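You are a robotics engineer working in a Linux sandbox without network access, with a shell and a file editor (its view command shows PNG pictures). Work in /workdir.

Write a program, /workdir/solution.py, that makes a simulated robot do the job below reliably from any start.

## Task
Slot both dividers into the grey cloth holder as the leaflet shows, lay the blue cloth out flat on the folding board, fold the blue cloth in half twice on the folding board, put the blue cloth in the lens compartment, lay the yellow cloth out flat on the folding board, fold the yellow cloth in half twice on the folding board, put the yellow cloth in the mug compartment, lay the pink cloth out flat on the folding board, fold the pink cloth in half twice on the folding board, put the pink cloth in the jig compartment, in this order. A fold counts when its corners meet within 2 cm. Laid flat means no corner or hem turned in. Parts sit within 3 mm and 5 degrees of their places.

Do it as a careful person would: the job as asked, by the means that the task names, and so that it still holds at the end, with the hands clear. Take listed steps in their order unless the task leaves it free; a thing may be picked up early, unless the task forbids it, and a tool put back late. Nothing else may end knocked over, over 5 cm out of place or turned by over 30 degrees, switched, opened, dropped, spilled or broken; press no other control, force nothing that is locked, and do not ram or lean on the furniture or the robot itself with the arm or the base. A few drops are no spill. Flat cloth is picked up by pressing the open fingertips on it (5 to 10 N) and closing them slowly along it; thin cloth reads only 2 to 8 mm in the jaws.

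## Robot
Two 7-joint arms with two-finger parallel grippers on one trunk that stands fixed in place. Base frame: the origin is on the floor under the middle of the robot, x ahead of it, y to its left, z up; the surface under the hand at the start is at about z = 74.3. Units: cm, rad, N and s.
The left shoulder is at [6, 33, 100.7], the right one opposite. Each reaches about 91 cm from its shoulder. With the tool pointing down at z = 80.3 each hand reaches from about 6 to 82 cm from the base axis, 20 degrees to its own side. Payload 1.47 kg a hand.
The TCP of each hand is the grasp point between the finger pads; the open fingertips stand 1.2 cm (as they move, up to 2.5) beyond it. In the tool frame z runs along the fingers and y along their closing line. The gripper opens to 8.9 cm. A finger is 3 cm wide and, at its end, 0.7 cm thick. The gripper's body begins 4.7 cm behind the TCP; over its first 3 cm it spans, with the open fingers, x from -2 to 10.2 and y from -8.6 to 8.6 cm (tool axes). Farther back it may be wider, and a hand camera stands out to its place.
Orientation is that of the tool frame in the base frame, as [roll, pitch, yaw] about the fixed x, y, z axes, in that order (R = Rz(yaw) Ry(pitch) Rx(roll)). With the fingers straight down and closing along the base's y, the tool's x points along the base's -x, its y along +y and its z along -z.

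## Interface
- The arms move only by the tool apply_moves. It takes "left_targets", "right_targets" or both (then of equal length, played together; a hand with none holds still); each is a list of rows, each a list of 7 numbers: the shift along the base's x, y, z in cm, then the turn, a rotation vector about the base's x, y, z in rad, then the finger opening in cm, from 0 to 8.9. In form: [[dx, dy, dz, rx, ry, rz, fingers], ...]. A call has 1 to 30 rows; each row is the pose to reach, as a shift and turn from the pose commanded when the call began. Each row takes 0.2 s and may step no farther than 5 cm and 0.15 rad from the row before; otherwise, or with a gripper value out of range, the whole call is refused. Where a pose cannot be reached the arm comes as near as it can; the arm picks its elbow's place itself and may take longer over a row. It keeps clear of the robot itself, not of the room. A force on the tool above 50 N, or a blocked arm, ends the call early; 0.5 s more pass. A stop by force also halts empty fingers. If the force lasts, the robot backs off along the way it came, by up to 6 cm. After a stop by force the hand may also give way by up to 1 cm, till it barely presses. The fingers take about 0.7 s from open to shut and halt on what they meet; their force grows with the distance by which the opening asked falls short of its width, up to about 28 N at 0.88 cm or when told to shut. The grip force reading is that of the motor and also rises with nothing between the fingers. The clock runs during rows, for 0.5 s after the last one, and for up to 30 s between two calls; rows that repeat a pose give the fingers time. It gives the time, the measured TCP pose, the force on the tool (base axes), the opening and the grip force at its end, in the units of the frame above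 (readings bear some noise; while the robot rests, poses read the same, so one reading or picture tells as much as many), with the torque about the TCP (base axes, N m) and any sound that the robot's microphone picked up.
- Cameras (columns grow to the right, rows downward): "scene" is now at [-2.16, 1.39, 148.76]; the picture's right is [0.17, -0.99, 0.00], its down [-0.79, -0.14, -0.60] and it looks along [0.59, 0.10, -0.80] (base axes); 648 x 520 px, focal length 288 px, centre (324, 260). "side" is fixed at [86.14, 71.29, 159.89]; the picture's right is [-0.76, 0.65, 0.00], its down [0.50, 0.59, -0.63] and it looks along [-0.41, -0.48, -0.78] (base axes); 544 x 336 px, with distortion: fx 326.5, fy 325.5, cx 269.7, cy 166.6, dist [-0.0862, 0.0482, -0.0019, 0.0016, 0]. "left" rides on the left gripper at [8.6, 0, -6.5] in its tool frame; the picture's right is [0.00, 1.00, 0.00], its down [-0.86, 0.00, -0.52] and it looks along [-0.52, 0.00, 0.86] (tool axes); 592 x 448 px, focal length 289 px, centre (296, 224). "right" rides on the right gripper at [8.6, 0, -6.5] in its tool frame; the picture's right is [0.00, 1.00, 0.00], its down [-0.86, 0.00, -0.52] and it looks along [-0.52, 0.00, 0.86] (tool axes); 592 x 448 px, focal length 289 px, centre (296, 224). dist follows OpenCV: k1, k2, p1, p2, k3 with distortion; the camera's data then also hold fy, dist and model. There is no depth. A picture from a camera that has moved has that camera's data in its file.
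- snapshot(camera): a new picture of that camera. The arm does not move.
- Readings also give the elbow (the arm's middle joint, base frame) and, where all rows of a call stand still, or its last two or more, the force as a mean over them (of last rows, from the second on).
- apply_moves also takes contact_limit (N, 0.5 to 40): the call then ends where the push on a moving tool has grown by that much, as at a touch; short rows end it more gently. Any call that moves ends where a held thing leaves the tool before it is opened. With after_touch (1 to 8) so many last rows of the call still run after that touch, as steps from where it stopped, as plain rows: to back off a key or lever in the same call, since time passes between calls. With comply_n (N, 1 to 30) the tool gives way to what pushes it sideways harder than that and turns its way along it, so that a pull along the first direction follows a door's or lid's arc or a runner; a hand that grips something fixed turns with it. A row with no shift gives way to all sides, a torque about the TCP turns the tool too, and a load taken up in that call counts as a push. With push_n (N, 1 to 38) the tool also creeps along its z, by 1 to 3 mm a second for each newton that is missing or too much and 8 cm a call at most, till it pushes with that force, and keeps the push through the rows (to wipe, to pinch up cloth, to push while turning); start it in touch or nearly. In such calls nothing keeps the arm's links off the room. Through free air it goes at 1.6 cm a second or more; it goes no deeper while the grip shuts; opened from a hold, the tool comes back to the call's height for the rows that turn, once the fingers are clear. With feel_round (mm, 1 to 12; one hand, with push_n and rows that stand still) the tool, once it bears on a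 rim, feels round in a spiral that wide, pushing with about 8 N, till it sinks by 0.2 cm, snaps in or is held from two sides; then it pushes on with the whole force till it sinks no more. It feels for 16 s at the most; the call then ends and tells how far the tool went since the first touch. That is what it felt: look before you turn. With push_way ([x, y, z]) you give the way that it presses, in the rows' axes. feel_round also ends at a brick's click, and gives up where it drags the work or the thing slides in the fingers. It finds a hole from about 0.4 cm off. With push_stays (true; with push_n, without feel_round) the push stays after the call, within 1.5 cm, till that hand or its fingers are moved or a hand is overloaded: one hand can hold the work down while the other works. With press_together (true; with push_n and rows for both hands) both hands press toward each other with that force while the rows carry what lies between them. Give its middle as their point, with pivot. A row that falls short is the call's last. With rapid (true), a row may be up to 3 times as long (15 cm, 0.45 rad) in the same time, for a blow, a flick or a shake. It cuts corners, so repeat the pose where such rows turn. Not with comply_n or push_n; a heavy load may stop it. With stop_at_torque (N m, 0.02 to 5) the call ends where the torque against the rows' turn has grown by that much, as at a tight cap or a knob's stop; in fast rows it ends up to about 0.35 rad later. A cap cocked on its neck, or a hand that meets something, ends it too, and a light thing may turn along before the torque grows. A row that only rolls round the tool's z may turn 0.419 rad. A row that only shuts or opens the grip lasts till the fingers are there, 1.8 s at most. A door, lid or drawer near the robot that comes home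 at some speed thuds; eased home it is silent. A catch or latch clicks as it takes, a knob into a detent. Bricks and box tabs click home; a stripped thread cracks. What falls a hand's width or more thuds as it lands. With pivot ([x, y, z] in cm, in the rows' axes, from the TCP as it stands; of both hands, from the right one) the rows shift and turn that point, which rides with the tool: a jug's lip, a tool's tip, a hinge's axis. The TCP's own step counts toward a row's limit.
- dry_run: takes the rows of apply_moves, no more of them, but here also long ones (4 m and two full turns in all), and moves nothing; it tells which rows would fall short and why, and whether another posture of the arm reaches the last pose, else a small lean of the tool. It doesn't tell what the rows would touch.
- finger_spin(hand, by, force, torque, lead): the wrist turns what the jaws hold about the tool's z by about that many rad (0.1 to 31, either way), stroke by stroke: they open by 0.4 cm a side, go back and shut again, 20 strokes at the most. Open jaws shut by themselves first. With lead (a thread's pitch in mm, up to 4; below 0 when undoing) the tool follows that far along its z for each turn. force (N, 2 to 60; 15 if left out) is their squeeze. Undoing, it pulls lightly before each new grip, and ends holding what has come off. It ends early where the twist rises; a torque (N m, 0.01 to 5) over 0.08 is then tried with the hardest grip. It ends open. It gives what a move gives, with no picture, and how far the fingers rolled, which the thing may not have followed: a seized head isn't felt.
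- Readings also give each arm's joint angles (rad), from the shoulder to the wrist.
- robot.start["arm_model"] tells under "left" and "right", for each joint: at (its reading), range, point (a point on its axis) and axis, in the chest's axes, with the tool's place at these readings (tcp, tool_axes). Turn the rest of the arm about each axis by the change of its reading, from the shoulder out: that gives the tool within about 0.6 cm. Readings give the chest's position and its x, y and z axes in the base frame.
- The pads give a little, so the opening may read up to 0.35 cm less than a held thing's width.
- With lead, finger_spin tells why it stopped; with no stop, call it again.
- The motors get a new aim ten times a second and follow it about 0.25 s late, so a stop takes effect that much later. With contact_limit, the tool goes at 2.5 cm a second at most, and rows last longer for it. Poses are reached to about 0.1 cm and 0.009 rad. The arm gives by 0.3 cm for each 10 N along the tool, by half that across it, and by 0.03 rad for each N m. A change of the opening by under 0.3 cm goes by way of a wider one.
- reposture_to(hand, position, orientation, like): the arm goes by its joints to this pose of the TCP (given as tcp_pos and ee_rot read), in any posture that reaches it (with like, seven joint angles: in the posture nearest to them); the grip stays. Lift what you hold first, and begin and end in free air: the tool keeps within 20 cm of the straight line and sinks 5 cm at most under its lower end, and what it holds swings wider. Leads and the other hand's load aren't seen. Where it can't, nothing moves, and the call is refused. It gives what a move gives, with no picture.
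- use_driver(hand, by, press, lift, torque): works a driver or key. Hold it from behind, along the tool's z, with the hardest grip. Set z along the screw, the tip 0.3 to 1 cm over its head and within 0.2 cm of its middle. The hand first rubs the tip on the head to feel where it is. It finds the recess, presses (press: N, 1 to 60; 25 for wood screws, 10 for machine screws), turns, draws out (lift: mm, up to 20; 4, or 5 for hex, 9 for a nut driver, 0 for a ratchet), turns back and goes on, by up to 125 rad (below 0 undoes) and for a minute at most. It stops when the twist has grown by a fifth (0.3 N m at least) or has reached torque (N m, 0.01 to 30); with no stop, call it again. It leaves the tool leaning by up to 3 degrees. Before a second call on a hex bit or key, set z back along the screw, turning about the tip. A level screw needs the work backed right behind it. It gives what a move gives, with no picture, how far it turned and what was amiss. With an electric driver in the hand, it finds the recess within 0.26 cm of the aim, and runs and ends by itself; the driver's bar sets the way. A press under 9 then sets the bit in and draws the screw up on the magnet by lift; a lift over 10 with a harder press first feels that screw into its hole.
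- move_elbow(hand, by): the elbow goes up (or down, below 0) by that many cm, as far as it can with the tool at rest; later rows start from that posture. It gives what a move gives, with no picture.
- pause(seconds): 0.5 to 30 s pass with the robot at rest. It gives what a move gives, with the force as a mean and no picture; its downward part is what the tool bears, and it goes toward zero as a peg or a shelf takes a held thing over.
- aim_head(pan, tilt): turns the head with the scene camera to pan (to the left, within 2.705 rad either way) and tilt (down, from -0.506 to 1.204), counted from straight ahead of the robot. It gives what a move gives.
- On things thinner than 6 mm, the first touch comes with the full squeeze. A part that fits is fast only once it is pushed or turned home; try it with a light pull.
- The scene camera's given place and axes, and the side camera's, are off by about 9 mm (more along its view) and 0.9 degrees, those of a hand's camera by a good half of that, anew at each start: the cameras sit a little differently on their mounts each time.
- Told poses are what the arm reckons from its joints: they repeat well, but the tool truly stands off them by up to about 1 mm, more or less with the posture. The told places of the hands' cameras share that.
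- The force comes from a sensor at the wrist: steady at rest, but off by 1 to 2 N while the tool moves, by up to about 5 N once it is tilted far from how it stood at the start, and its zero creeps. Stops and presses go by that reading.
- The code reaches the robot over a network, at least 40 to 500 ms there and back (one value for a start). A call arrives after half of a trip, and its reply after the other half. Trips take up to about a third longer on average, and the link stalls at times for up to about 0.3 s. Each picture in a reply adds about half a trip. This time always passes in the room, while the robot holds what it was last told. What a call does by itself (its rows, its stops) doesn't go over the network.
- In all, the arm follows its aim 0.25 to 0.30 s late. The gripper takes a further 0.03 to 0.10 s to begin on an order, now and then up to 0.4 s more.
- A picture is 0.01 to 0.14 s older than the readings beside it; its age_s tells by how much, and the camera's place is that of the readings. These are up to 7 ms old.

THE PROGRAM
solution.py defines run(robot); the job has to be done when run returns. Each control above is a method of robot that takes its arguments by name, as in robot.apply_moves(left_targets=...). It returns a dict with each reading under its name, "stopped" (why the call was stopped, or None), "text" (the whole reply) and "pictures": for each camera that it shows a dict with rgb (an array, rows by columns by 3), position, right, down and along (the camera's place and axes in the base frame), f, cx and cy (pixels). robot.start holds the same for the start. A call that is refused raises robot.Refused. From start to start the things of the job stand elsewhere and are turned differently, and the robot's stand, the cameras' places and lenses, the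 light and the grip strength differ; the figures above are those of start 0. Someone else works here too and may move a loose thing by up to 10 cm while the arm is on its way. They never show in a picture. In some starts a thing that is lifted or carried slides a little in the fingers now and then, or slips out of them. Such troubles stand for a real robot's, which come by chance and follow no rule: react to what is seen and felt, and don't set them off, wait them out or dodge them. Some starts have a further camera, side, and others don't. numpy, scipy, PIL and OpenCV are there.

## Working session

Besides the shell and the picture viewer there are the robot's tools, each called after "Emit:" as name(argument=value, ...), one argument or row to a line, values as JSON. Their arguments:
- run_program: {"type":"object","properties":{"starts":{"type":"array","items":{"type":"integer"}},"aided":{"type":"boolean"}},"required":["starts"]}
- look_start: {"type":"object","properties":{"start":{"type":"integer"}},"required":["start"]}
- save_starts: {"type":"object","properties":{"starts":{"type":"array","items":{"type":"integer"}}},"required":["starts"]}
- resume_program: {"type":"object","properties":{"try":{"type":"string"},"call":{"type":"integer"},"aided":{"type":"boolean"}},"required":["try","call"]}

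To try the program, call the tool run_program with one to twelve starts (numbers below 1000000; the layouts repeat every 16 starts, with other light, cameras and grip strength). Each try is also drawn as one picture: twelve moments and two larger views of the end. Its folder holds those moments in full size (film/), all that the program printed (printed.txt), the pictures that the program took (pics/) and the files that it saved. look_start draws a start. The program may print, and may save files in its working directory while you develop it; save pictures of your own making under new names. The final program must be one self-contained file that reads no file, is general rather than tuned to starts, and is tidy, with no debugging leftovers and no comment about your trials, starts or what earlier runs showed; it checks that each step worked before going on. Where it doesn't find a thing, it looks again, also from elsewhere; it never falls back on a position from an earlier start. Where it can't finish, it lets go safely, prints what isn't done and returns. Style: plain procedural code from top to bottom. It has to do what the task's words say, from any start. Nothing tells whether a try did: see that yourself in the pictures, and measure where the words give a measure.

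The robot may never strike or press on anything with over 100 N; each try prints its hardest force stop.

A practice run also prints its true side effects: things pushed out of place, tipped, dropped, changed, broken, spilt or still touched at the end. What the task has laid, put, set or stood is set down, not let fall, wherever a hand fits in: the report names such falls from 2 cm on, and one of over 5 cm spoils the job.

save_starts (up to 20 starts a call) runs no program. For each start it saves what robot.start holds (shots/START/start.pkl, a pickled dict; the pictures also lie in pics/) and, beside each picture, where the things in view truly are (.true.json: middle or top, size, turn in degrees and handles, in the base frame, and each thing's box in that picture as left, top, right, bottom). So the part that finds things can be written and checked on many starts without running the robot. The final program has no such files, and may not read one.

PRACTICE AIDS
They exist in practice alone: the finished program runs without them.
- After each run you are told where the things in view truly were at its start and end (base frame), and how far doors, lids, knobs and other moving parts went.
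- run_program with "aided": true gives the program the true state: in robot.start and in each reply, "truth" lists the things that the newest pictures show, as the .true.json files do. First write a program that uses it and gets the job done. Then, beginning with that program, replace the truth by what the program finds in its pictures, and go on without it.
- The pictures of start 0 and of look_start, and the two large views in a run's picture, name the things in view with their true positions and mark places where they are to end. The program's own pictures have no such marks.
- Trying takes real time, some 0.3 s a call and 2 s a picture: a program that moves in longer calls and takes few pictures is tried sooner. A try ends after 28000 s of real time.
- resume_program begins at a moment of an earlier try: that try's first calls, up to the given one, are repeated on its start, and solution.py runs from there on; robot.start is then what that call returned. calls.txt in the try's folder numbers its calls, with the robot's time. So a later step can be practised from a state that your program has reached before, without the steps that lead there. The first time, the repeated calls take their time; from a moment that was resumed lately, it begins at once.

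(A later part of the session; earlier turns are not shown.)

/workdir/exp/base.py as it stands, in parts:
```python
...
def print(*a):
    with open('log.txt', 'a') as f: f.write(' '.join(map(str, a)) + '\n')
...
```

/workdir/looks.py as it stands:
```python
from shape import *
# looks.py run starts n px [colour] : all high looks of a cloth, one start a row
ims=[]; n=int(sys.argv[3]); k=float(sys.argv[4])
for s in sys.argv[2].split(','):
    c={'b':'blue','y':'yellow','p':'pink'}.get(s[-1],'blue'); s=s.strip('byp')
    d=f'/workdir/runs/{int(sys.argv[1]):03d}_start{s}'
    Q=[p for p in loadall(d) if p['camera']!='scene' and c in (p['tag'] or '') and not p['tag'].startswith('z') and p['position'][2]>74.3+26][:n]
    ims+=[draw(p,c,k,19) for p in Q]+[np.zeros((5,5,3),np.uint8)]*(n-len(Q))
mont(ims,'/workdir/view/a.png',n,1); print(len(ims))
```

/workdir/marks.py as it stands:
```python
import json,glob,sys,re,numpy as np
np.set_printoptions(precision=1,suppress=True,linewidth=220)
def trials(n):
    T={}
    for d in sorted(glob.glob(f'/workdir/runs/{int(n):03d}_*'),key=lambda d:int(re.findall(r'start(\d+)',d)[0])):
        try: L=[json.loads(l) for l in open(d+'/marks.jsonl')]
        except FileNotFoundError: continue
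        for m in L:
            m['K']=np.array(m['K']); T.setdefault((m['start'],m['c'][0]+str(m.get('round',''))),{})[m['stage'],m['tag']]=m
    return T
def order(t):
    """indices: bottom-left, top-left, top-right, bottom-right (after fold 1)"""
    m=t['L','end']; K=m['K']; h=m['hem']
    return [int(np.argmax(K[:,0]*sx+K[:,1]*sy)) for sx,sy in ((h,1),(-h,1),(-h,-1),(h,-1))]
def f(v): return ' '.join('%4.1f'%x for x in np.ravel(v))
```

Emit:
run_program(
  starts=[0,1,2,13,4,6,7,9,10,14,15,5],
  aided=true,
)

```text
start 0: the program crashed; ended at 506 s after 228 calls; force stops 0; side effects: none; picture: runs/040_start0/film.png
truly, at the start (base frame, cm): green divider middle [69.0, 13.5, 76.6], turned -90.0 degrees; orange divider middle [73.0, 13.5, 76.6], turned -90.0 degrees; blue cloth middle [42.8, 45.5, 75.4], its own corners [[47.9, 37.5, 75.8], [54.5, 53.0, 74.2], [35.3, 55.5, 74.1], [33.3, 38.0, 74.4]], 47% lying open; folding board top [50.0, 13.5, 74.3], turned 90.0 degrees; lens compartment top [43.9, -14.9, 74.4], turned 90.0 degrees; yellow cloth middle [54.8, 43.5, 75.5], its own corners [[49.5, 34.4, 74.1], [58.7, 34.6, 74.1], [60.0, 50.8, 74.1], [49.6, 49.2, 74.1]], 31% lying open; mug compartment top [43.9, -32.1, 74.4], turned 90.0 degrees; pink cloth middle [71.1, 47.4, 75.2], its own corners [[81.6, 38.5, 74.7], [78.9, 58.6, 74.1], [64.4, 56.0, 74.1], [61.1, 38.3, 74.1]], 51% lying open; jig compartment top [61.1, -14.9, 74.4], turned 90.0 degrees
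truly, at the end (base frame, cm): green divider middle [69.0, 13.5, 76.6], turned -90.0 degrees; orange divider middle [73.0, 13.5, 76.6], turned -90.0 degrees; blue cloth middle [35.9, 3.6, 75.5], its own corners [[41.3, -5.4, 74.1], [41.3, -0.5, 74.6], [38.4, -0.2, 74.4], [38.4, 2.8, 75.1]], 25% lying open; folding board top [50.0, 13.5, 74.3], turned 90.0 degrees; lens compartment top [43.9, -14.9, 74.4], turned 90.0 degrees; yellow cloth middle [54.9, 43.5, 75.4], its own corners [[53.9, 34.5, 74.1], [59.0, 34.5, 74.1], [60.0, 50.9, 74.1], [49.6, 49.2, 74.1]], 32% lying open; mug compartment top [43.9, -32.1, 74.4], turned 90.0 degrees; pink cloth middle [71.1, 47.4, 75.2], its own corners [[81.6, 38.5, 74.7], [78.9, 58.6, 74.1], [64.4, 56.0, 74.1], [61.1, 38.3, 74.1]], 51% lying open; jig compartment top [61.1, -14.9, 74.4], turned 90.0 degrees
Traceback (most recent call last):
  File "solution.py", line 1477, in run
    stage("S%d" % n, c); stow(job, c, o, side, centre)
                         ~~~~^^^^^^^^^^^^^^^^^^^^^^^^^
  File "solution.py", line 1345, in stow
    raise Unfinished("no grip")
<run_path>.Unfinished: no grip

start 1: the program ran to its end; ended at 460 s after 215 calls; force stops 0; side effects: none; picture: runs/040_start1/film.png
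truly, at the start (base frame, cm): green divider middle [69.0, -1.5, 76.6], turned -90.0 degrees; orange divider middle [77.2, 0.7, 76.2], turned -89.0 degrees; blue cloth middle [42.3, 26.6, 75.4], its own corners [[49.4, 18.3, 74.1], [53.6, 33.0, 77.0], [33.2, 36.2, 74.1], [31.7, 15.2, 74.2]], 53% lying open; folding board top [50.0, -1.5, 74.3], turned 90.0 degrees; lens compartment top [43.9, -29.9, 74.4], turned 90.0 degrees; yellow cloth middle [54.8, 28.6, 75.5], its own corners [[49.1, 19.6, 74.1], [58.7, 19.6, 74.1], [60.0, 35.8, 74.1], [49.7, 34.2, 74.1]], 31% lying open; mug compartment top [43.9, -47.1, 74.4], turned 90.0 degrees; pink cloth middle [73.4, 33.4, 74.1], its own corners [[85.0, 18.2, 74.1], [88.5, 44.0, 74.2], [62.5, 47.7, 74.1], [59.8, 22.5, 76.7]], 100% lying open; jig compartment top [61.1, -29.9, 74.4], turned 90.0 degrees
truly, at the end (base frame, cm): green divider middle [69.0, -1.5, 76.6], turned -90.0 degrees; orange divider middle [77.2, 0.7, 76.2], turned -89.0 degrees; blue cloth middle [45.6, -7.0, 75.5], its own corners [[41.2, 0.6, 74.4], [39.9, -0.6, 74.4], [45.4, -1.2, 74.5], [49.9, -0.5, 74.9]], 26% lying open; folding board top [50.0, -1.5, 74.3], turned 90.0 degrees; lens compartment top [43.9, -29.9, 74.4], turned 90.0 degrees; yellow cloth middle [54.8, 28.4, 75.4], its own corners [[51.7, 18.6, 74.1], [59.1, 19.4, 74.1], [60.0, 35.8, 74.1], [49.6, 34.2, 74.1]], 32% lying open; mug compartment top [43.9, -47.1, 74.4], turned 90.0 degrees; pink cloth middle [73.4, 33.4, 74.1], its own corners [[85.0, 18.2, 74.1], [88.5, 44.0, 74.2], [62.5, 47.7, 74.1], [59.8, 22.5, 76.6]], 100% lying open; jig compartment top [61.1, -29.9, 74.4], turned 90.0 degrees

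start 2: the program ran to its end; ended at 456 s after 211 calls; force stops 0; side effects: none; picture: runs/040_start2/film.png
truly, at the start (base frame, cm): green divider middle [59.0, -21.5, 76.6], turned -90.0 degrees; orange divider middle [63.0, -21.5, 76.6], turned -90.0 degrees; blue cloth middle [33.3, 11.3, 75.5], its own corners [[40.1, 2.5, 77.0], [45.5, 19.4, 74.2], [25.6, 20.7, 74.1], [27.1, 0.8, 74.3]], 44% lying open; folding board top [40.0, -21.5, 74.3], turned 90.0 degrees; lens compartment top [33.9, -49.9, 74.4], turned 90.0 degrees; yellow cloth middle [44.8, 8.5, 75.5], its own corners [[39.1, -0.5, 74.1], [48.6, -0.4, 74.1], [50.0, 15.8, 74.1], [39.6, 14.1, 74.1]], 31% lying open; mug compartment top [33.9, -67.1, 74.4], turned 90.0 degrees; pink cloth middle [63.1, 11.5, 74.2], its own corners [[75.2, -3.1, 74.1], [77.8, 22.6, 74.2], [51.7, 25.6, 74.1], [49.7, 0.0, 76.1]], 100% lying open; jig compartment top [51.1, -49.9, 74.4], turned 90.0 degrees; leaflet middle [75.1, -25.8, 87.3], turned -92.0 degrees
truly, at the end (base frame, cm): green divider middle [59.0, -21.5, 76.6], turned -90.0 degrees; orange divider middle [63.0, -21.5, 76.6], turned -90.0 degrees; blue cloth middle [35.8, -12.6, 75.4], its own corners [[41.7, -18.8, 75.4], [43.6, -14.9, 74.4], [39.0, -16.4, 74.4], [35.9, -17.9, 74.4]], 25% lying open; folding board top [40.0, -21.5, 74.3], turned 90.0 degrees; lens compartment top [33.9, -49.9, 74.4], turned 90.0 degrees; yellow cloth middle [44.8, 8.0, 75.4], its own corners [[43.6, -1.7, 74.1], [49.3, -0.4, 74.1], [50.1, 15.9, 74.1], [38.3, 12.1, 74.1]], 31% lying open; mug compartment top [33.9, -67.1, 74.4], turned 90.0 degrees; pink cloth middle [63.1, 11.5, 74.1], its own corners [[75.2, -3.1, 74.1], [77.8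, 22.6, 74.2], [51.7, 25.6, 74.1], [50.0, 0.0, 76.2]], 100% lying open; jig compartment top [51.1, -49.9, 74.4], turned 90.0 degrees

start 13: the program ran to its end; ended at 647 s after 265 calls; force stops 0; side effects: none; picture: runs/040_start13/film.png
truly, at the start (base frame, cm): green divider middle [59.0, -31.5, 76.6], turned -90.0 degrees; orange divider middle [63.0, -31.5, 76.6], turned -90.0 degrees; blue cloth middle [34.0, 3.1, 75.6], its own corners [[41.7, -4.7, 76.8], [45.8, 12.1, 74.1], [25.0, 10.7, 75.1], [26.9, -10.1, 74.3]], 52% lying open; folding board top [40.0, -31.5, 74.3], turned 90.0 degrees; lens compartment top [33.9, -59.9, 74.4], turned 90.0 degrees; yellow cloth middle [44.8, -1.5, 75.5], its own corners [[39.0, -10.4, 74.1], [48.7, -10.4, 74.1], [50.0, 5.8, 74.1], [39.6, 4.2, 74.1]], 31% lying open; mug compartment top [33.9, -77.1, 74.4], turned 90.0 degrees; pink cloth middle [60.9, 2.4, 75.3], its own corners [[67.2, -5.4, 75.4], [72.3, 10.6, 74.1], [51.2, 9.8, 74.4], [50.9, -7.6, 74.1]], 48% lying open; jig compartment top [51.1, -59.9, 74.4], turned 90.0 degrees; leaflet middle [79.0, -22.8, 87.3], turned -83.0 degrees
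truly, at the end (base frame, cm): green divider middle [59.0, -31.5, 76.6], turned -90.0 degrees; orange divider middle [63.0, -31.5, 76.6], turned -90.0 degrees; blue cloth middle [35.4, -23.0, 75.3], its own corners [[43.1, -28.8, 74.4], [44.3, -25.2, 74.6], [44.1, -24.2, 74.5], [33.6, -26.7, 74.4]], 28% lying open; folding board top [40.0, -31.5, 74.3], turned 90.0 degrees; lens compartment top [33.9, -59.9, 74.4], turned 90.0 degrees; yellow cloth middle [45.3, -1.9, 75.5], its own corners [[45.2, -11.3, 74.5], [50.8, -11.9, 74.1], [50.0, 5.9, 74.1], [38.7, 2.8, 74.1]], 32% lying open; mug compartment top [33.9, -77.1, 74.4], turned 90.0 degrees; pink cloth middle [60.9, 2.4, 75.3], its own corners [[67.2, -5.4, 75.4], [72.3, 10.6, 74.1], [51.2, 9.8, 74.4], [51.0, -7.6, 74.1]], 48% lying open; jig compartment top [51.1, -59.9, 74.4], turned 90.0 degrees

start 4: the program ran to its end; ended at 563 s after 249 calls; force stops 0; side effects: none; picture: runs/040_start4/film.png
truly, at the start (base frame, cm): green divider middle [64.0, -6.5, 76.6], turned -90.0 degrees; orange divider middle [67.9, -6.8, 76.6], turned -90.0 degrees; blue cloth middle [35.3, 20.9, 75.2], its own corners [[38.3, 11.7, 74.1], [44.9, 29.6, 76.2], [28.0, 30.6, 74.1], [25.9, 11.8, 74.3]], 50% lying open; folding board top [45.0, -6.5, 74.3], turned 90.0 degrees; lens compartment top [38.9, -34.9, 74.4], turned 90.0 degrees; yellow cloth middle [49.8, 23.5, 75.5], its own corners [[44.6, 14.4, 74.1], [53.7, 14.6, 74.1], [55.0, 30.8, 74.1], [44.6, 29.2, 74.1]], 31% lying open; mug compartment top [38.9, -52.1, 74.4], turned 90.0 degrees; pink cloth middle [69.0, 25.9, 74.1], its own corners [[83.0, 12.9, 74.1], [82.2, 38.8, 74.2], [55.9, 38.3, 74.1], [56.7, 12.6, 74.2]],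 100% lying open; jig compartment top [56.1, -34.9, 74.4], turned 90.0 degrees; leaflet middle [82.6, -12.2, 87.3], turned -94.0 degrees
truly, at the end (base frame, cm): green divider middle [64.0, -6.5, 76.6], turned -90.0 degrees; orange divider middle [67.9, -6.8, 76.6], turned -90.0 degrees; blue cloth middle [38.8, -7.1, 75.9], its own corners [[45.7, -10.7, 74.8], [44.8, -10.1, 74.6], [47.3, -9.6, 75.2], [44.3, -11.8, 74.4]], 20% lying open; folding board top [45.0, -6.5, 74.3], turned 90.0 degrees; lens compartment top [38.9, -34.9, 74.4], turned 90.0 degrees; yellow cloth middle [49.9, 23.4, 75.4], its own corners [[48.5, 13.9, 74.2], [54.0, 14.6, 74.1], [55.0, 30.8, 74.1], [44.5, 29.1, 74.1]], 31% lying open; mug compartment top [38.9, -52.1, 74.4], turned 90.0 degrees; pink cloth middle [69.0, 25.9, 74.1], its own corners [[83.0, 12.9, 74.1], [82.2, 38.8, 74.2], [55.9, 38.3, 74.1], [56.7, 12.6, 74.2]], 100% lying open; jig compartment top [56.1, -34.9, 74.4], turned 90.0 degrees

start 6: the program crashed; ended at 447 s after 188 calls; force stops 0; side effects: none; picture: runs/040_start6/film.png
truly, at the start (base frame, cm): green divider middle [69.0, 3.5, 76.6], turned -90.0 degrees; orange divider middle [73.0, 3.5, 76.6], turned -90.0 degrees; blue cloth middle [42.0, 37.3, 75.3], its own corners [[48.7, 29.5, 74.1], [53.2, 46.7, 74.4], [34.3, 47.0, 76.3], [33.0, 29.3, 74.4]], 50% lying open; folding board top [50.0, 3.5, 74.3], turned 90.0 degrees; lens compartment top [43.9, -24.9, 74.4], turned 90.0 degrees; yellow cloth middle [54.8, 33.5, 75.5], its own corners [[49.1, 24.5, 74.1], [58.7, 24.6, 74.1], [60.0, 40.8, 74.1], [49.6, 39.2, 74.1]], 31% lying open; mug compartment top [43.9, -42.1, 74.4], turned 90.0 degrees; pink cloth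 middle [73.8, 37.6, 75.2], its own corners [[82.4, 28.5, 74.1], [82.2, 48.0, 74.1], [66.2, 46.8, 74.1], [63.6, 29.1, 74.1]], 50% lying open; jig compartment top [61.1, -24.9, 74.4], turned 90.0 degrees
truly, at the end (base frame, cm): green divider middle [69.0, 3.5, 76.6], turned -90.0 degrees; orange divider middle [73.0, 3.5, 76.6], turned -90.0 degrees; blue cloth middle [36.2, -1.4, 75.3], its own corners [[33.6, 5.3, 74.8], [28.3, -0.4, 73.9], [30.7, 1.5, 68.9], [37.0, 1.3, 74.5]], 24% lying open; folding board top [50.0, 3.5, 74.3], turned 90.0 degrees; lens compartment top [43.9, -24.9, 74.4], turned 90.0 degrees; yellow cloth middle [55.1, 33.3, 75.5], its own corners [[54.3, 23.4, 74.6], [58.9, 23.5, 74.1], [60.0, 41.0, 74.1], [49.1, 38.7, 74.1]], 32% lying open; mug compartment top [43.9, -42.1, 74.4], turned 90.0 degrees; pink cloth middle [73.8, 37.6, 75.2], its own corners [[82.4, 28.5, 74.1], [82.2, 48.0, 74.1], [66.2, 46.8, 74.1], [63.6, 29.1, 74.1]], 50% lying open; jig compartment top [61.1, -24.9, 74.4], turned 90.0 degrees
Traceback (most recent call last):
  File "solution.py", line 1477, in run
    stage("S%d" % n, c); stow(job, c, o, side, centre)
                         ~~~~^^^^^^^^^^^^^^^^^^^^^^^^^
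  File "solution.py", line 1345, in stow
    raise Unfinished("no grip")
<run_path>.Unfinished: no grip

start 7: the program crashed; ended at 365 s after 155 calls; force stops 0; side effects: none; picture: runs/040_start7/film.png
truly, at the start (base frame, cm): green divider middle [64.0, -1.5, 76.6], turned -90.0 degrees; orange divider middle [68.0, -1.5, 76.6], turned -90.0 degrees; blue cloth middle [37.6, 30.0, 75.6], its own corners [[44.1, 23.2, 76.3], [49.0, 38.5, 75.2], [30.2, 40.3, 75.3], [28.9, 19.4, 74.8]], 44% lying open; folding board top [45.0, -1.5, 74.3], turned 90.0 degrees; lens compartment top [38.9, -29.9, 74.4], turned 90.0 degrees; yellow cloth middle [49.8, 28.5, 75.5], its own corners [[44.1, 19.5, 74.1], [53.7, 19.6, 74.1], [55.0, 35.8, 74.1], [44.6, 34.2, 74.1]], 31% lying open; mug compartment top [38.9, -47.1, 74.4], turned 90.0 degrees; pink cloth middle [67.1, 31.9, 75.2], its own corners [[75.2, 23.7, 74.6], [74.8, 41.8, 74.1], [57.6, 40.5, 74.1], [57.9, 22.5, 74.1]], 47% lying open; jig compartment top [56.1, -29.9, 74.4], turned 90.0 degrees
truly, at the end (base frame, cm): green divider middle [64.0, -1.5, 76.6], turned -90.0 degrees; orange divider middle [68.0, -1.5, 76.6], turned -90.0 degrees; blue cloth middle [28.1, -5.5, 74.0], its own corners [[21.3, -11.9, 69.2], [24.9, -12.1, 68.9], [26.0, -11.0, 69.7], [28.6, 4.9, 74.1]], 30% lying open; folding board top [45.0, -1.5, 74.3], turned 90.0 degrees; lens compartment top [38.9, -29.9, 74.4], turned 90.0 degrees; yellow cloth middle [50.0, 28.2, 75.4], its own corners [[48.4, 18.6, 74.2], [54.5, 18.8, 74.1], [55.0, 36.1, 74.1], [44.1, 33.5, 74.1]], 33% lying open; mug compartment top [38.9, -47.1, 74.4], turned 90.0 degrees; pink cloth middle [67.1, 31.9, 75.2], its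 own corners [[75.2, 23.7, 74.6], [74.8, 41.8, 74.1], [57.6, 40.5, 74.1], [57.9, 22.5, 74.1]], 47% lying open; jig compartment top [56.1, -29.9, 74.4], turned 90.0 degrees
Traceback (most recent call last):
  File "solution.py", line 1477, in run
    stage("S%d" % n, c); stow(job, c, o, side, centre)
                         ~~~~^^^^^^^^^^^^^^^^^^^^^^^^^
  File "solution.py", line 1345, in stow
    raise Unfinished("no grip")
<run_path>.Unfinished: no grip

start 9: the program ran to its end; ended at 520 s after 215 calls; force stops 0; side effects: none; picture: runs/040_start9/film.png
truly, at the start (base frame, cm): green divider middle [64.0, 3.5, 76.6], turned -90.0 degrees; orange divider middle [68.0, 3.5, 76.6], turned -90.0 degrees; blue cloth middle [37.0, 34.0, 75.4], its own corners [[42.7, 26.3, 76.0], [48.2, 42.3, 74.6], [28.1, 43.3, 74.1], [29.0, 24.6, 74.4]], 47% lying open; folding board top [45.0, 3.5, 74.3], turned 90.0 degrees; lens compartment top [38.9, -24.9, 74.4], turned 90.0 degrees; yellow cloth middle [49.8, 33.5, 75.5], its own corners [[44.1, 24.5, 74.1], [53.7, 24.6, 74.1], [55.0, 40.8, 74.1], [44.6, 39.2, 74.1]], 31% lying open; mug compartment top [38.9, -42.1, 74.4], turned 90.0 degrees; pink cloth middle [64.9, 33.7, 75.3], its own corners [[73.5, 23.5, 74.1], [72.8, 44.4, 74.1], [57.1, 43.0, 74.1], [55.4, 26.9, 74.1]], 49% lying open; jig compartment top [56.1, -24.9, 74.4], turned 90.0 degrees; leaflet middle [80.6, -7.5, 87.3], turned -93.0 degrees
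truly, at the end (base frame, cm): green divider middle [64.0, 3.5, 76.6], turned -90.0 degrees; orange divider middle [68.0, 3.5, 76.6], turned -90.0 degrees; blue cloth middle [41.9, -4.0, 75.8], its own corners [[47.3, -5.9, 74.4], [46.5, -5.9, 75.2], [37.9, -4.7, 74.4], [48.1, -8.2, 75.3]], 28% lying open; folding board top [45.0, 3.5, 74.3], turned 90.0 degrees; lens compartment top [38.9, -24.9, 74.4], turned 90.0 degrees; yellow cloth middle [49.8, 33.2, 75.5], its own corners [[47.8, 23.4, 74.1], [54.5, 24.5, 74.1], [55.0, 40.9, 74.1], [43.7, 38.1, 74.1]], 32% lying open; mug compartment top [38.9, -42.1, 74.4], turned 90.0 degrees; pink cloth middle [64.9, 33.7, 75.3], its own corners [[73.5, 23.5, 74.1], [72.8, 44.4, 74.1], [57.2, 43.0, 74.1], [55.7, 26.9, 74.1]], 49% lying open; jig compartment top [56.1, -24.9, 74.4], turned 90.0 degrees

start 10: the program ran to its end; ended at 530 s after 200 calls; force stops 0; side effects: none; picture: runs/040_start10/film.png
truly, at the start (base frame, cm): green divider middle [64.0, 3.5, 76.6], turned -90.0 degrees; orange divider middle [70.3, 3.2, 76.2], turned -91.0 degrees; blue cloth middle [38.0, 36.1, 75.3], its own corners [[45.8, 27.2, 76.0], [50.5, 44.4, 74.7], [31.5, 46.6, 74.1], [31.0, 23.9, 74.8]], 52% lying open; folding board top [45.0, 3.5, 74.3], turned 90.0 degrees; lens compartment top [38.9, -24.9, 74.4], turned 90.0 degrees; yellow cloth middle [49.8, 33.5, 75.5], its own corners [[44.0, 24.5, 74.1], [53.7, 24.6, 74.1], [55.0, 40.8, 74.1], [44.6, 39.2, 74.1]], 31% lying open; mug compartment top [38.9, -42.1, 74.4], turned 90.0 degrees; pink cloth middle [65.1, 35.2, 75.3], its own corners [[73.9, 25.0, 74.1], [73.3, 45.8, 74.1], [57.2, 44.5, 74.1], [55.6, 27.6, 74.1]], 50% lying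 open; jig compartment top [56.1, -24.9, 74.4], turned 90.0 degrees
truly, at the end (base frame, cm): green divider middle [64.0, 3.5, 76.6], turned -90.0 degrees; orange divider middle [70.3, 3.2, 76.2], turned -91.0 degrees; blue cloth middle [40.1, -5.3, 75.0], its own corners [[34.5, -10.7, 74.4], [35.0, -9.9, 75.9], [35.7, -11.2, 76.0], [35.0, -11.1, 76.1]], 26% lying open; folding board top [45.0, 3.5, 74.3], turned 90.0 degrees; lens compartment top [38.9, -24.9, 74.4], turned 90.0 degrees; yellow cloth middle [49.8, 33.4, 75.5], its own corners [[48.1, 23.9, 74.1], [53.8, 24.5, 74.1], [55.0, 40.8, 74.1], [44.2, 38.8, 74.1]], 32% lying open; mug compartment top [38.9, -42.1, 74.4], turned 90.0 degrees; pink cloth middle [65.1, 35.2, 75.3], its own corners [[73.9, 25.0, 74.1], [73.3, 45.8, 74.1], [57.2, 44.5, 74.1], [55.3, 27.1, 74.1]], 51% lying open; jig compartment top [56.1, -24.9, 74.4], turned 90.0 degrees

start 14: the program ran to its end; ended at 532 s after 216 calls; force stops 0; side effects: none; picture: runs/040_start14/film.png
truly, at the start (base frame, cm): green divider middle [69.0, 8.5, 76.6], turned -90.0 degrees; orange divider middle [73.0, 8.5, 76.6], turned -90.0 degrees; blue cloth middle [44.8, 41.0, 75.8], its own corners [[53.0, 32.8, 74.2], [53.5, 50.0, 76.5], [38.2, 51.1, 74.1], [38.3, 29.9, 74.1]], 46% lying open; folding board top [50.0, 8.5, 74.3], turned 90.0 degrees; lens compartment top [43.9, -19.9, 74.4], turned 90.0 degrees; yellow cloth middle [54.8, 38.5, 75.5], its own corners [[49.7, 29.2, 74.1], [58.7, 29.6, 74.1], [60.0, 45.8, 74.1], [49.6, 44.2, 74.1]], 31% lying open; mug compartment top [43.9, -37.1, 74.4], turned 90.0 degrees; pink cloth middle [73.5, 41.4, 74.1], its own corners [[89.7, 31.4, 74.1],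 [83.7, 56.6, 74.2], [58.4, 50.8, 75.1], [63.9, 26.1, 74.2]], 100% lying open; jig compartment top [61.1, -19.9, 74.4], turned 90.0 degrees
truly, at the end (base frame, cm): green divider middle [69.0, 8.5, 76.6], turned -90.0 degrees; orange divider middle [73.0, 8.5, 76.6], turned -90.0 degrees; blue cloth middle [44.1, 0.4, 75.6], its own corners [[47.1, -7.3, 75.2], [47.0, -6.3, 74.5], [48.2, -5.2, 74.4], [46.4, -5.6, 74.4]], 21% lying open; folding board top [50.0, 8.5, 74.3], turned 90.0 degrees; lens compartment top [43.9, -19.9, 74.4], turned 90.0 degrees; yellow cloth middle [55.1, 37.3, 75.6], its own corners [[53.4, 26.8, 74.1], [59.4, 28.6, 74.1], [60.0, 45.8, 74.1], [48.3, 41.0, 74.1]], 31% lying open; mug compartment top [43.9, -37.1, 74.4], turned 90.0 degrees; pink cloth middle [73.5, 41.4, 74.1], its own corners [[89.7, 31.4, 74.1], [83.7, 56.6, 74.2], [58.3, 50.9, 74.1], [63.9, 26.1, 74.2]], 100% lying open; jig compartment top [61.1, -19.9, 74.4], turned 90.0 degrees

start 15: the program crashed; ended at 578 s after 264 calls; force stops 0; side effects: none; picture: runs/040_start15/film.png
truly, at the start (base frame, cm): green divider middle [74.0, 2.9, 76.6], turned -90.0 degrees; orange divider middle [78.0, 3.5, 76.6], turned -90.0 degrees; blue cloth middle [50.0, 34.2, 76.0], its own corners [[56.5, 25.9, 74.1], [60.2, 42.3, 75.9], [43.0, 44.4, 76.2], [41.4, 22.9, 74.1]], 49% lying open; folding board top [55.0, 3.5, 74.3], turned 90.0 degrees; lens compartment top [48.9, -24.9, 74.4], turned 90.0 degrees; yellow cloth middle [59.8, 33.5, 75.5], its own corners [[54.3, 24.5, 74.1], [63.7, 24.6, 74.1], [65.0, 40.8, 74.1], [54.6, 39.2, 74.1]], 31% lying open; mug compartment top [48.9, -42.1, 74.4], turned 90.0 degrees; pink cloth middle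 [75.5, 34.7, 75.2], its own corners [[86.0, 25.6, 74.7], [84.2, 45.5, 74.1], [66.3, 43.2, 74.1], [67.4, 24.5, 74.1]], 51% lying open; jig compartment top [66.1, -24.9, 74.4], turned 90.0 degrees
truly, at the end (base frame, cm): green divider middle [74.0, 2.9, 76.6], turned -90.0 degrees; orange divider middle [78.0, 3.5, 76.6], turned -90.0 degrees; blue cloth middle [39.6, -1.2, 75.0], its own corners [[41.7, 4.7, 75.2], [44.1, 4.4, 74.9], [43.7, 1.7, 74.4], [39.8, 4.9, 75.7]], 25% lying open; folding board top [55.0, 3.5, 74.3], turned 90.0 degrees; lens compartment top [48.9, -24.9, 74.4], turned 90.0 degrees; yellow cloth middle [59.8, 33.3, 75.4], its own corners [[55.5, 23.5, 74.1], [64.2, 23.5, 74.1], [65.0, 41.0, 74.1], [54.1, 38.8, 74.1]], 34% lying open; mug compartment top [48.9, -42.1, 74.4], turned 90.0 degrees; pink cloth middle [75.5, 34.7, 75.2], its own corners [[86.0, 25.6, 74.7], [84.2, 45.5, 74.1], [66.3, 43.2, 74.1], [67.4, 24.5, 74.1]], 51% lying open; jig compartment top [66.1, -24.9, 74.4], turned 90.0 degrees
Traceback (most recent call last):
  File "solution.py", line 1477, in run
    stage("S%d" % n, c); stow(job, c, o, side, centre)
                         ~~~~^^^^^^^^^^^^^^^^^^^^^^^^^
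  File "solution.py", line 1345, in stow
    raise Unfinished("no grip")
<run_path>.Unfinished: no grip

start 5: the program ran to its end; ended at 468 s after 206 calls; force stops 0; side effects: none; picture: runs/040_start5/film.png
truly, at the start (base frame, cm): green divider middle [64.0, 3.5, 76.6], turned -90.0 degrees; orange divider middle [68.0, 3.5, 76.6], turned -90.0 degrees; blue cloth middle [35.7, 30.3, 75.4], its own corners [[42.7, 25.4, 74.1], [43.9, 39.5, 76.7], [27.9, 39.1, 74.1], [29.2, 20.8, 74.1]], 44% lying open; folding board top [45.0, 3.5, 74.3], turned 90.0 degrees; lens compartment top [38.9, -24.9, 74.4], turned 90.0 degrees; yellow cloth middle [49.8, 33.5, 75.5], its own corners [[44.1, 24.5, 74.1], [53.7, 24.6, 74.1], [55.0, 40.8, 74.1], [44.6, 39.2, 74.1]], 31% lying open; mug compartment top [38.9, -42.1, 74.4], turned 90.0 degrees; pink cloth middle [65.0, 32.4, 75.5], its own corners [[60.4, 24.2, 74.1], [67.0, 21.6, 74.2], [68.9, 42.7, 74.3], [59.6, 39.9, 74.1]], 32% lying open; jig compartment top [56.1, -24.9, 74.4], turned 90.0 degrees; leaflet middle [82.9, -2.6, 87.3], turned -90.0 degrees
truly, at the end (base frame, cm): green divider middle [64.0, 3.5, 76.6], turned -90.0 degrees; orange divider middle [68.0, 3.5, 76.6], turned -90.0 degrees; blue cloth middle [38.0, -4.3, 75.9], its own corners [[32.9, 2.3, 75.0], [37.0, 0.1, 75.8], [35.8, -1.5, 75.3], [36.9, 3.9, 74.9]], 21% lying open; folding board top [45.0, 3.5, 74.3], turned 90.0 degrees; lens compartment top [38.9, -24.9, 74.4], turned 90.0 degrees; yellow cloth middle [49.8, 33.4, 75.4], its own corners [[47.8, 24.0, 74.1], [54.0, 24.7, 74.1], [55.0, 40.8, 74.1], [44.5, 39.1, 74.1]], 32% lying open; mug compartment top [38.9, -42.1, 74.4], turned 90.0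 degrees; pink cloth middle [65.0, 32.4, 75.5], its own corners [[60.4, 24.2, 74.1], [67.0, 21.6, 74.2], [68.9, 42.7, 74.3], [59.6, 39.9, 74.1]], 32% lying open; jig compartment top [56.1, -24.9, 74.4], turned 90.0 degrees
```

```bash
cd /workdir
cat > st.py <<'E'
from marks import *
D=lambda K:np.linalg.norm((K[:,None]-K[None])[...,:2],axis=2).max()
S=[]
for d in sorted(glob.glob(f'runs/{int(sys.argv[1]):03d}_*'),key=lambda d:int(d.split('start')[-1])):
    A=[json.loads(l) for l in open(d+'/marks.jsonl')]
    for c in ('blue','yellow','pink'):
        L=[m for m in A if m['c']==c]
        if not L: continue
        for m in L: m['K']=np.array(m['K'])
        t={(m['stage'],m['tag']):m for m in L}; name='%3d%s'%(L[0]['start'],c[0])
        acts=''.join(m['tag'][0] for m in L if m['stage']=='L' and re.match('fetch|pull|turn|spread',m['tag']))
        s=name+' %-8s'%acts
        if ('F1','end') in t:
            K=t['L','end']['K']; i=[int(np.argmax(K[:,0]*sx+K[:,1]*sy)) for sx,sy in ((-1,1),(1,1),(1,-1),(-1,-1))]
            s+=' %.2f'%t['L','end']['open']
            K=t['F1','end']['K'][i]; s+=' F1 %s |%s z%.1f o%.2f'%(f((K[1]-K[0])[:2]),f((K[2]-K[3])[:2]),K[:,2].max(),t['F1','end']['open'])
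            if ('F2','ready') in t:
                K=t['F2','ready']['K'][i]; R=np.array([[0,1],[-1,0]]); s+=' rdy %s |%s'%(f((K[1]-K[0])[:2]@R),f((K[2]-K[3])[:2]@R))
            if ('F2','end') in t:
                K=t['F2','end']['K'][i]; s+=' F2 x%s y%s z%.1f D %.1f'%(f(K[1:,0]-K[0,0]),f(K[1:,1]-K[0,1]),K[:,2].max(),D(K))
            for n in ('S','S0','S1','S2','S3'):
                if (n,'end') in t and (n,'pinched') in t:
                    V=t[n,'end']['V']; s+=' %.1f'%D(t[n,'end']['K'])
                    K0,K1=t[n,'ready']['K'][i],t[n,'end']['K'][i]; dd=(K1-K1[0])-(K0-K0[0])
                    S.append(((V['side3'],V['share3'],V['pivot'],V['low3']),name,n,'D',f([D(t[n,g]['K']) for g in('ready','pinched','in','held','end')]),'dx',f(dd[1:,0]),'dy',f(dd[1:,1]),'z%.1f'%K1[:,2].max(),'o',t[n,'pinched']['hands']['right'][3]))
        print(s)
if len(sys.argv)>2:
    for r in sorted(S): print(*r)
E
python3 st.py 40 s; python3 looks.py 40 0,1,2,4,5,6,7,9,10,13,14,15 14 3.0
```

```text
  0b fsstss   0.98 F1 -0.1  0.1 |-0.6  0.8 z0.3 o0.52 rdy -0.2  0.1 |-0.6  0.7 F2 x 0.3  1.4  1.3 y 0.2  1.1  0.5 z0.3 D 1.8 4.4 7.7
  1b fts      1.00 F1  0.5 -3.9 |-1.0  0.5 z0.6 o0.51 rdy  0.2 -4.1 |-0.9  0.1 F2 x-4.1  1.9  1.5 y-0.1  1.1  0.1 z0.9 D 6.1 6.3 6.1 5.4 10.0
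  2b fts      1.00 F1 -0.1 -1.1 |-0.4  1.1 z0.4 o0.50 rdy -0.1 -1.1 |-0.6  0.6 F2 x-0.4  1.6  1.5 y 0.2  1.1  0.6 z1.3 D 2.2 6.8 7.0 5.5 8.3
  4b fttsstt  0.75 F1 -1.0  0.3 | 0.3  0.8 z0.7 o0.53 rdy -0.9  0.1 | 0.2  0.9 F2 x 0.1  0.3  0.2 y 1.0 -0.1  0.1 z0.9 D 1.1 1.3 1.3 1.3 3.7
  5b fs       1.00 F1 -0.8  0.2 | 0.4  0.7 z0.5 o0.52 rdy -0.9  0.1 | 0.5  0.6 F2 x 0.1 -0.1 -0.6 y 0.9  0.1  0.4 z1.4 D 0.9 1.3 5.3 5.9 5.5
  6b fts      1.00 F1  0.8 -1.5 |-0.5  0.3 z0.5 o0.52 rdy  0.8 -1.6 |-0.5  0.2 F2 x-0.6  1.5  1.1 y-0.5 -0.1 -0.8 z0.8 D 2.1 13.1 10.7 5.5
  7b fttstts  0.77 F1 -0.1  0.9 | 3.2 -2.6 z2.0 o0.44 rdy -0.2  0.9 | 8.4 -2.9 F2 x 0.9  1.3 -18.1 y 0.3 -1.7  2.9 z1.6 D 19.9
  9b fs       1.00 F1 -0.7 -0.2 | 0.0  0.3 z0.8 o0.52 rdy -0.8 -0.3 | 0.9  0.5 F2 x-0.8  1.1 -1.5 y 0.4  0.5  0.6 z1.3 D 2.6 2.7 13.8 7.1 10.8
 10b fts      0.99 F1  0.0 -0.3 | 0.2  0.9 z1.0 o0.51 rdy  0.0 -0.3 | 0.2  0.8 F2 x-0.1 -0.3 -0.5 y-0.1  0.6  0.8 z1.3 D 1.0 1.4 1.7 2.0 1.5
 13b fstssts  1.00 F1  0.8 -1.0 |-0.1 -0.2 z0.8 o0.52 rdy  1.0 -1.0 |-0.3  0.0 F2 x-0.9  0.2 -1.4 y-1.0 -0.8 -1.2 z1.0 D 1.8 7.6 5.7 10.8
 14b fts      0.99 F1 -0.5  0.2 |-0.1  1.2 z0.4 o0.52 rdy -0.4  0.2 |-0.1  1.0 F2 x 0.6  1.7  2.0 y 0.5  1.7  0.4 z1.3 D 2.4 1.5 1.1 1.3 2.4
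 15b ftsstss  0.81 F1  0.9  2.1 | 0.9  3.1 z0.9 o0.43 rdy  1.0  1.9 | 1.1  2.7 F2 x 2.0 -0.6  1.7 y-1.6  1.9  3.0 z0.9 D 4.6 5.8 6.3 4.8
(0, 0.5, 0.0, 1.2)   9b S3 D  7.3  7.4  4.8 10.4 10.8 dx  1.8  3.5  3.4 dy -3.7 -0.9 -0.9 z1.0 o 0.27
(0, 0.5, 0.0, 1.2)  13b S2 D  6.4  7.6  3.5 10.7 10.8 dx  5.6  5.9  3.1 dy -0.2 -1.0 -2.0 z0.3 o 0.84
(0, 0.5, 0.0, 1.2)  15b S0 D  4.8  5.0  5.3  6.2  5.8 dx  2.1  4.5  3.6 dy  0.3 -1.1 -1.1 z0.7 o 0.79
(0, 0.5, 0.35, 1.2)   2b S3 D  5.4  4.7  5.1  8.3  8.3 dx  0.2  3.6  1.3 dy  3.6  4.9  2.0 z1.1 o 0.36
(0, 0.5, 0.35, 1.2)   6b S0 D  2.1  2.0 13.2 12.9 13.1 dx  0.5  4.0  0.3 dy 11.4 10.0 -1.0 z0.1 o 0.85
(0, 0.5, 0.35, 2.0)  14b S1 D  1.2  1.4  3.2  1.2  1.1 dx  0.4 -0.5 -0.2 dy  0.4  0.0  0.2 z1.4 o 0.37
(0, 0.5, 0.7, 2.0)   0b S0 D  1.8  1.8  2.8  4.5  4.4 dx  2.8  2.9  2.4 dy  0.4 -0.5 -1.1 z0.2 o 0.32
(0, 0.5, 0.7, 2.0)   4b S1 D  1.6  1.7  3.1  1.2  1.3 dx  1.5  0.9  0.9 dy  0.5 -0.2 -0.3 z0.6 o 0.4
(0, 0.5, 0.7, 2.0)  10b S2 D  1.8  2.3  2.9  2.0  2.0 dx  0.3  0.2 -0.1 dy  0.2  0.2 -0.1 z1.3 o 0.36
(0, 0.7, 0.0, 2.0)   4b S3 D  1.5  2.2  1.5  3.8  3.7 dx -2.6 -2.2 -2.7 dy -1.3 -1.5 -1.6 z0.9 o 0.52
(0, 0.7, 0.0, 2.0)   5b S1 D  1.1  1.8  2.2  4.1  5.3 dx -1.3  4.0  3.6 dy -1.2 -1.9 -2.3 z0.7 o 0.8
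(0, 0.7, 0.0, 2.0)   9b S0 D  2.7  3.0  2.2  2.7  2.7 dx  0.5 -0.4 -0.4 dy -0.4 -0.9 -1.0 z1.0 o 0.44
(0, 0.7, 0.35, 1.2)  15b S2 D  6.0  4.3  5.6  4.8  4.8 dx -2.5 -0.2 -0.7 dy  0.1 -1.2 -1.1 z1.5 o 0.76
(0, 0.7, 0.35, 2.0)   2b S0 D  2.1  1.9  4.2  6.7  6.8 dx  3.2  4.7  4.1 dy -1.4 -3.2 -3.6 z0.1 o 0.81
(0, 0.7, 0.7, 1.2)   1b S1 D  7.1  6.0  3.0  4.9  6.1 dx  2.8 -0.7  2.3 dy  0.6 -0.5  0.1 z1.6 o 0.75
(0, 0.7, 0.7, 1.2)   6b S2 D 11.1 11.8  6.8  5.7  5.5 dx  7.5  7.3  2.1 dy  0.5  0.2  3.8 z1.4 o 0.88
(0, 0.7, 0.7, 2.0)  14b S3 D  1.5  2.9  3.1  2.7  2.4 dx  1.1  0.9  1.0 dy -0.4 -1.1 -1.4 z0.9 o 0.37
(1, 0.75, 0.0, 1.2)  14b S2 D  1.2  0.8  0.8  0.8  1.3 dx  0.0 -0.2  0.0 dy -0.3  0.0 -0.1 z1.4 o 0.47
(1, 0.75, 0.0, 2.0)   1b S0 D  6.0  6.3  6.3  6.3  6.3 dx  0.7  0.4  0.2 dy -0.2 -0.5 -0.7 z2.4 o 0.41
(1, 0.75, 0.0, 2.0)   6b S1 D 13.5 12.3  9.1 10.3 10.7 dx -3.2 -5.9 -2.6 dy -3.7 -1.1 -0.7 z0.7 o 0.35
(1, 0.75, 0.35, 1.2)   0b S1 D  4.2  4.1  8.4  5.5  7.7 dx -3.3 -3.2 -6.4 dy  3.4  1.4  1.4 z0.5 o 0.32
(1, 0.75, 0.35, 1.2)   4b S2 D  1.3  1.2  0.7  1.2  1.3 dx  0.2  0.5  0.2 dy -0.1 -0.2 -0.2 z1.7 o 0.36
(1, 0.75, 0.35, 1.2)   5b S0 D  1.8  1.5  1.5  1.5  1.3 dx -0.2 -0.0  1.6 dy -0.3 -0.5 -0.9 z1.5 o 0.53
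(1, 0.75, 0.35, 1.2)  10b S3 D  1.8  1.6  1.3  1.5  1.5 dx -0.2 -0.5 -0.8 dy  0.2  0.1 -0.1 z1.8 o 0.48
(1, 0.75, 0.7, 2.0)  15b S1 D  5.8  5.5 14.1  7.7  6.3 dx  0.0  1.2  1.1 dy -0.3  0.0 -0.1 z1.4 o 0.68
(2, 0.25, 0.0, 1.2)   1b S3 D  5.3  3.1  4.6  7.4 10.0 dx -5.2 -6.5 -4.4 dy -1.5 -1.1 -1.6 z0.6 o 0.41
(2, 0.25, 0.0, 1.2)   4b S0 D  1.1  1.0  1.0  1.1  1.3 dx  1.4  1.0  1.4 dy  1.0  0.2  0.5 z2.1 o 0.44
(2, 0.25, 0.0, 1.2)  10b S1 D  1.5  1.5  1.5  1.4  1.7 dx  0.3  0.4  0.3 dy -0.1 -0.2 -0.2 z1.2 o 0.48
(2, 0.25, 0.35, 2.0)   5b S3 D  5.7  5.4  5.9  5.0  5.5 dx  0.9  0.3  0.4 dy  0.1  0.1 -0.3 z1.5 o 0.6
(2, 0.25, 0.35, 2.0)   9b S2 D 12.7 12.5  6.9  5.7  7.1 dx  2.0  2.9  1.2 dy -7.0 -6.6 -6.6 z1.2 o 0.71
(2, 0.25, 0.35, 2.0)  13b S1 D  7.1  7.0  6.2  3.4  5.7 dx -2.9 -2.1 -6.0 dy -3.7 -5.5 -5.8 z0.2 o 0.76
(2, 0.25, 0.7, 1.2)  14b S0 D  2.4  1.6  2.1  1.7  1.5 dx  0.3  1.0  0.7 dy  0.2  0.3  0.2 z2.8 o 0.47
(2, 0.25, 0.7, 2.0)   2b S2 D  6.7  5.5 10.4  4.2  5.5 dx  1.9  1.8  1.0 dy -0.2 -1.2 -0.7 z1.7 o 0.36
(3, 0.4, 0.0, 1.2)   2b S1 D  6.6  6.2  5.5  6.8  7.0 dx  2.3  3.0  2.5 dy  0.8 -1.3 -0.8 z0.3 o 0.36
(3, 0.4, 0.35, 2.0)   1b S2 D  5.6  5.9  6.1  5.7  5.4 dx  3.9  3.2  3.7 dy -0.7 -0.6 -0.8 z0.8 o 0.35
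(3, 0.4, 0.35, 2.0)  10b S0 D  0.9  1.5  4.7  1.3  1.4 dx -0.5 -0.6 -0.2 dy  0.1  0.4 -0.5 z1.2 o 0.72
(3, 0.4, 0.7, 1.2)   5b S2 D  3.7  3.7  6.1  6.3  5.9 dx  0.4  2.2  2.3 dy  0.8 -0.2 -1.2 z0.5 o 0.45
(3, 0.4, 0.7, 1.2)   9b S1 D  3.2  3.3 10.7 13.2 13.8 dx  5.2  8.9  9.1 dy  9.1  9.4  8.8 z1.0 o 0.71
(3, 0.4, 0.7, 1.2)  13b S0 D  1.8  1.7  3.0  7.2  7.6 dx  1.2  3.3  6.0 dy  0.6 -0.2 -0.9 z0.6 o 0.35
168
```

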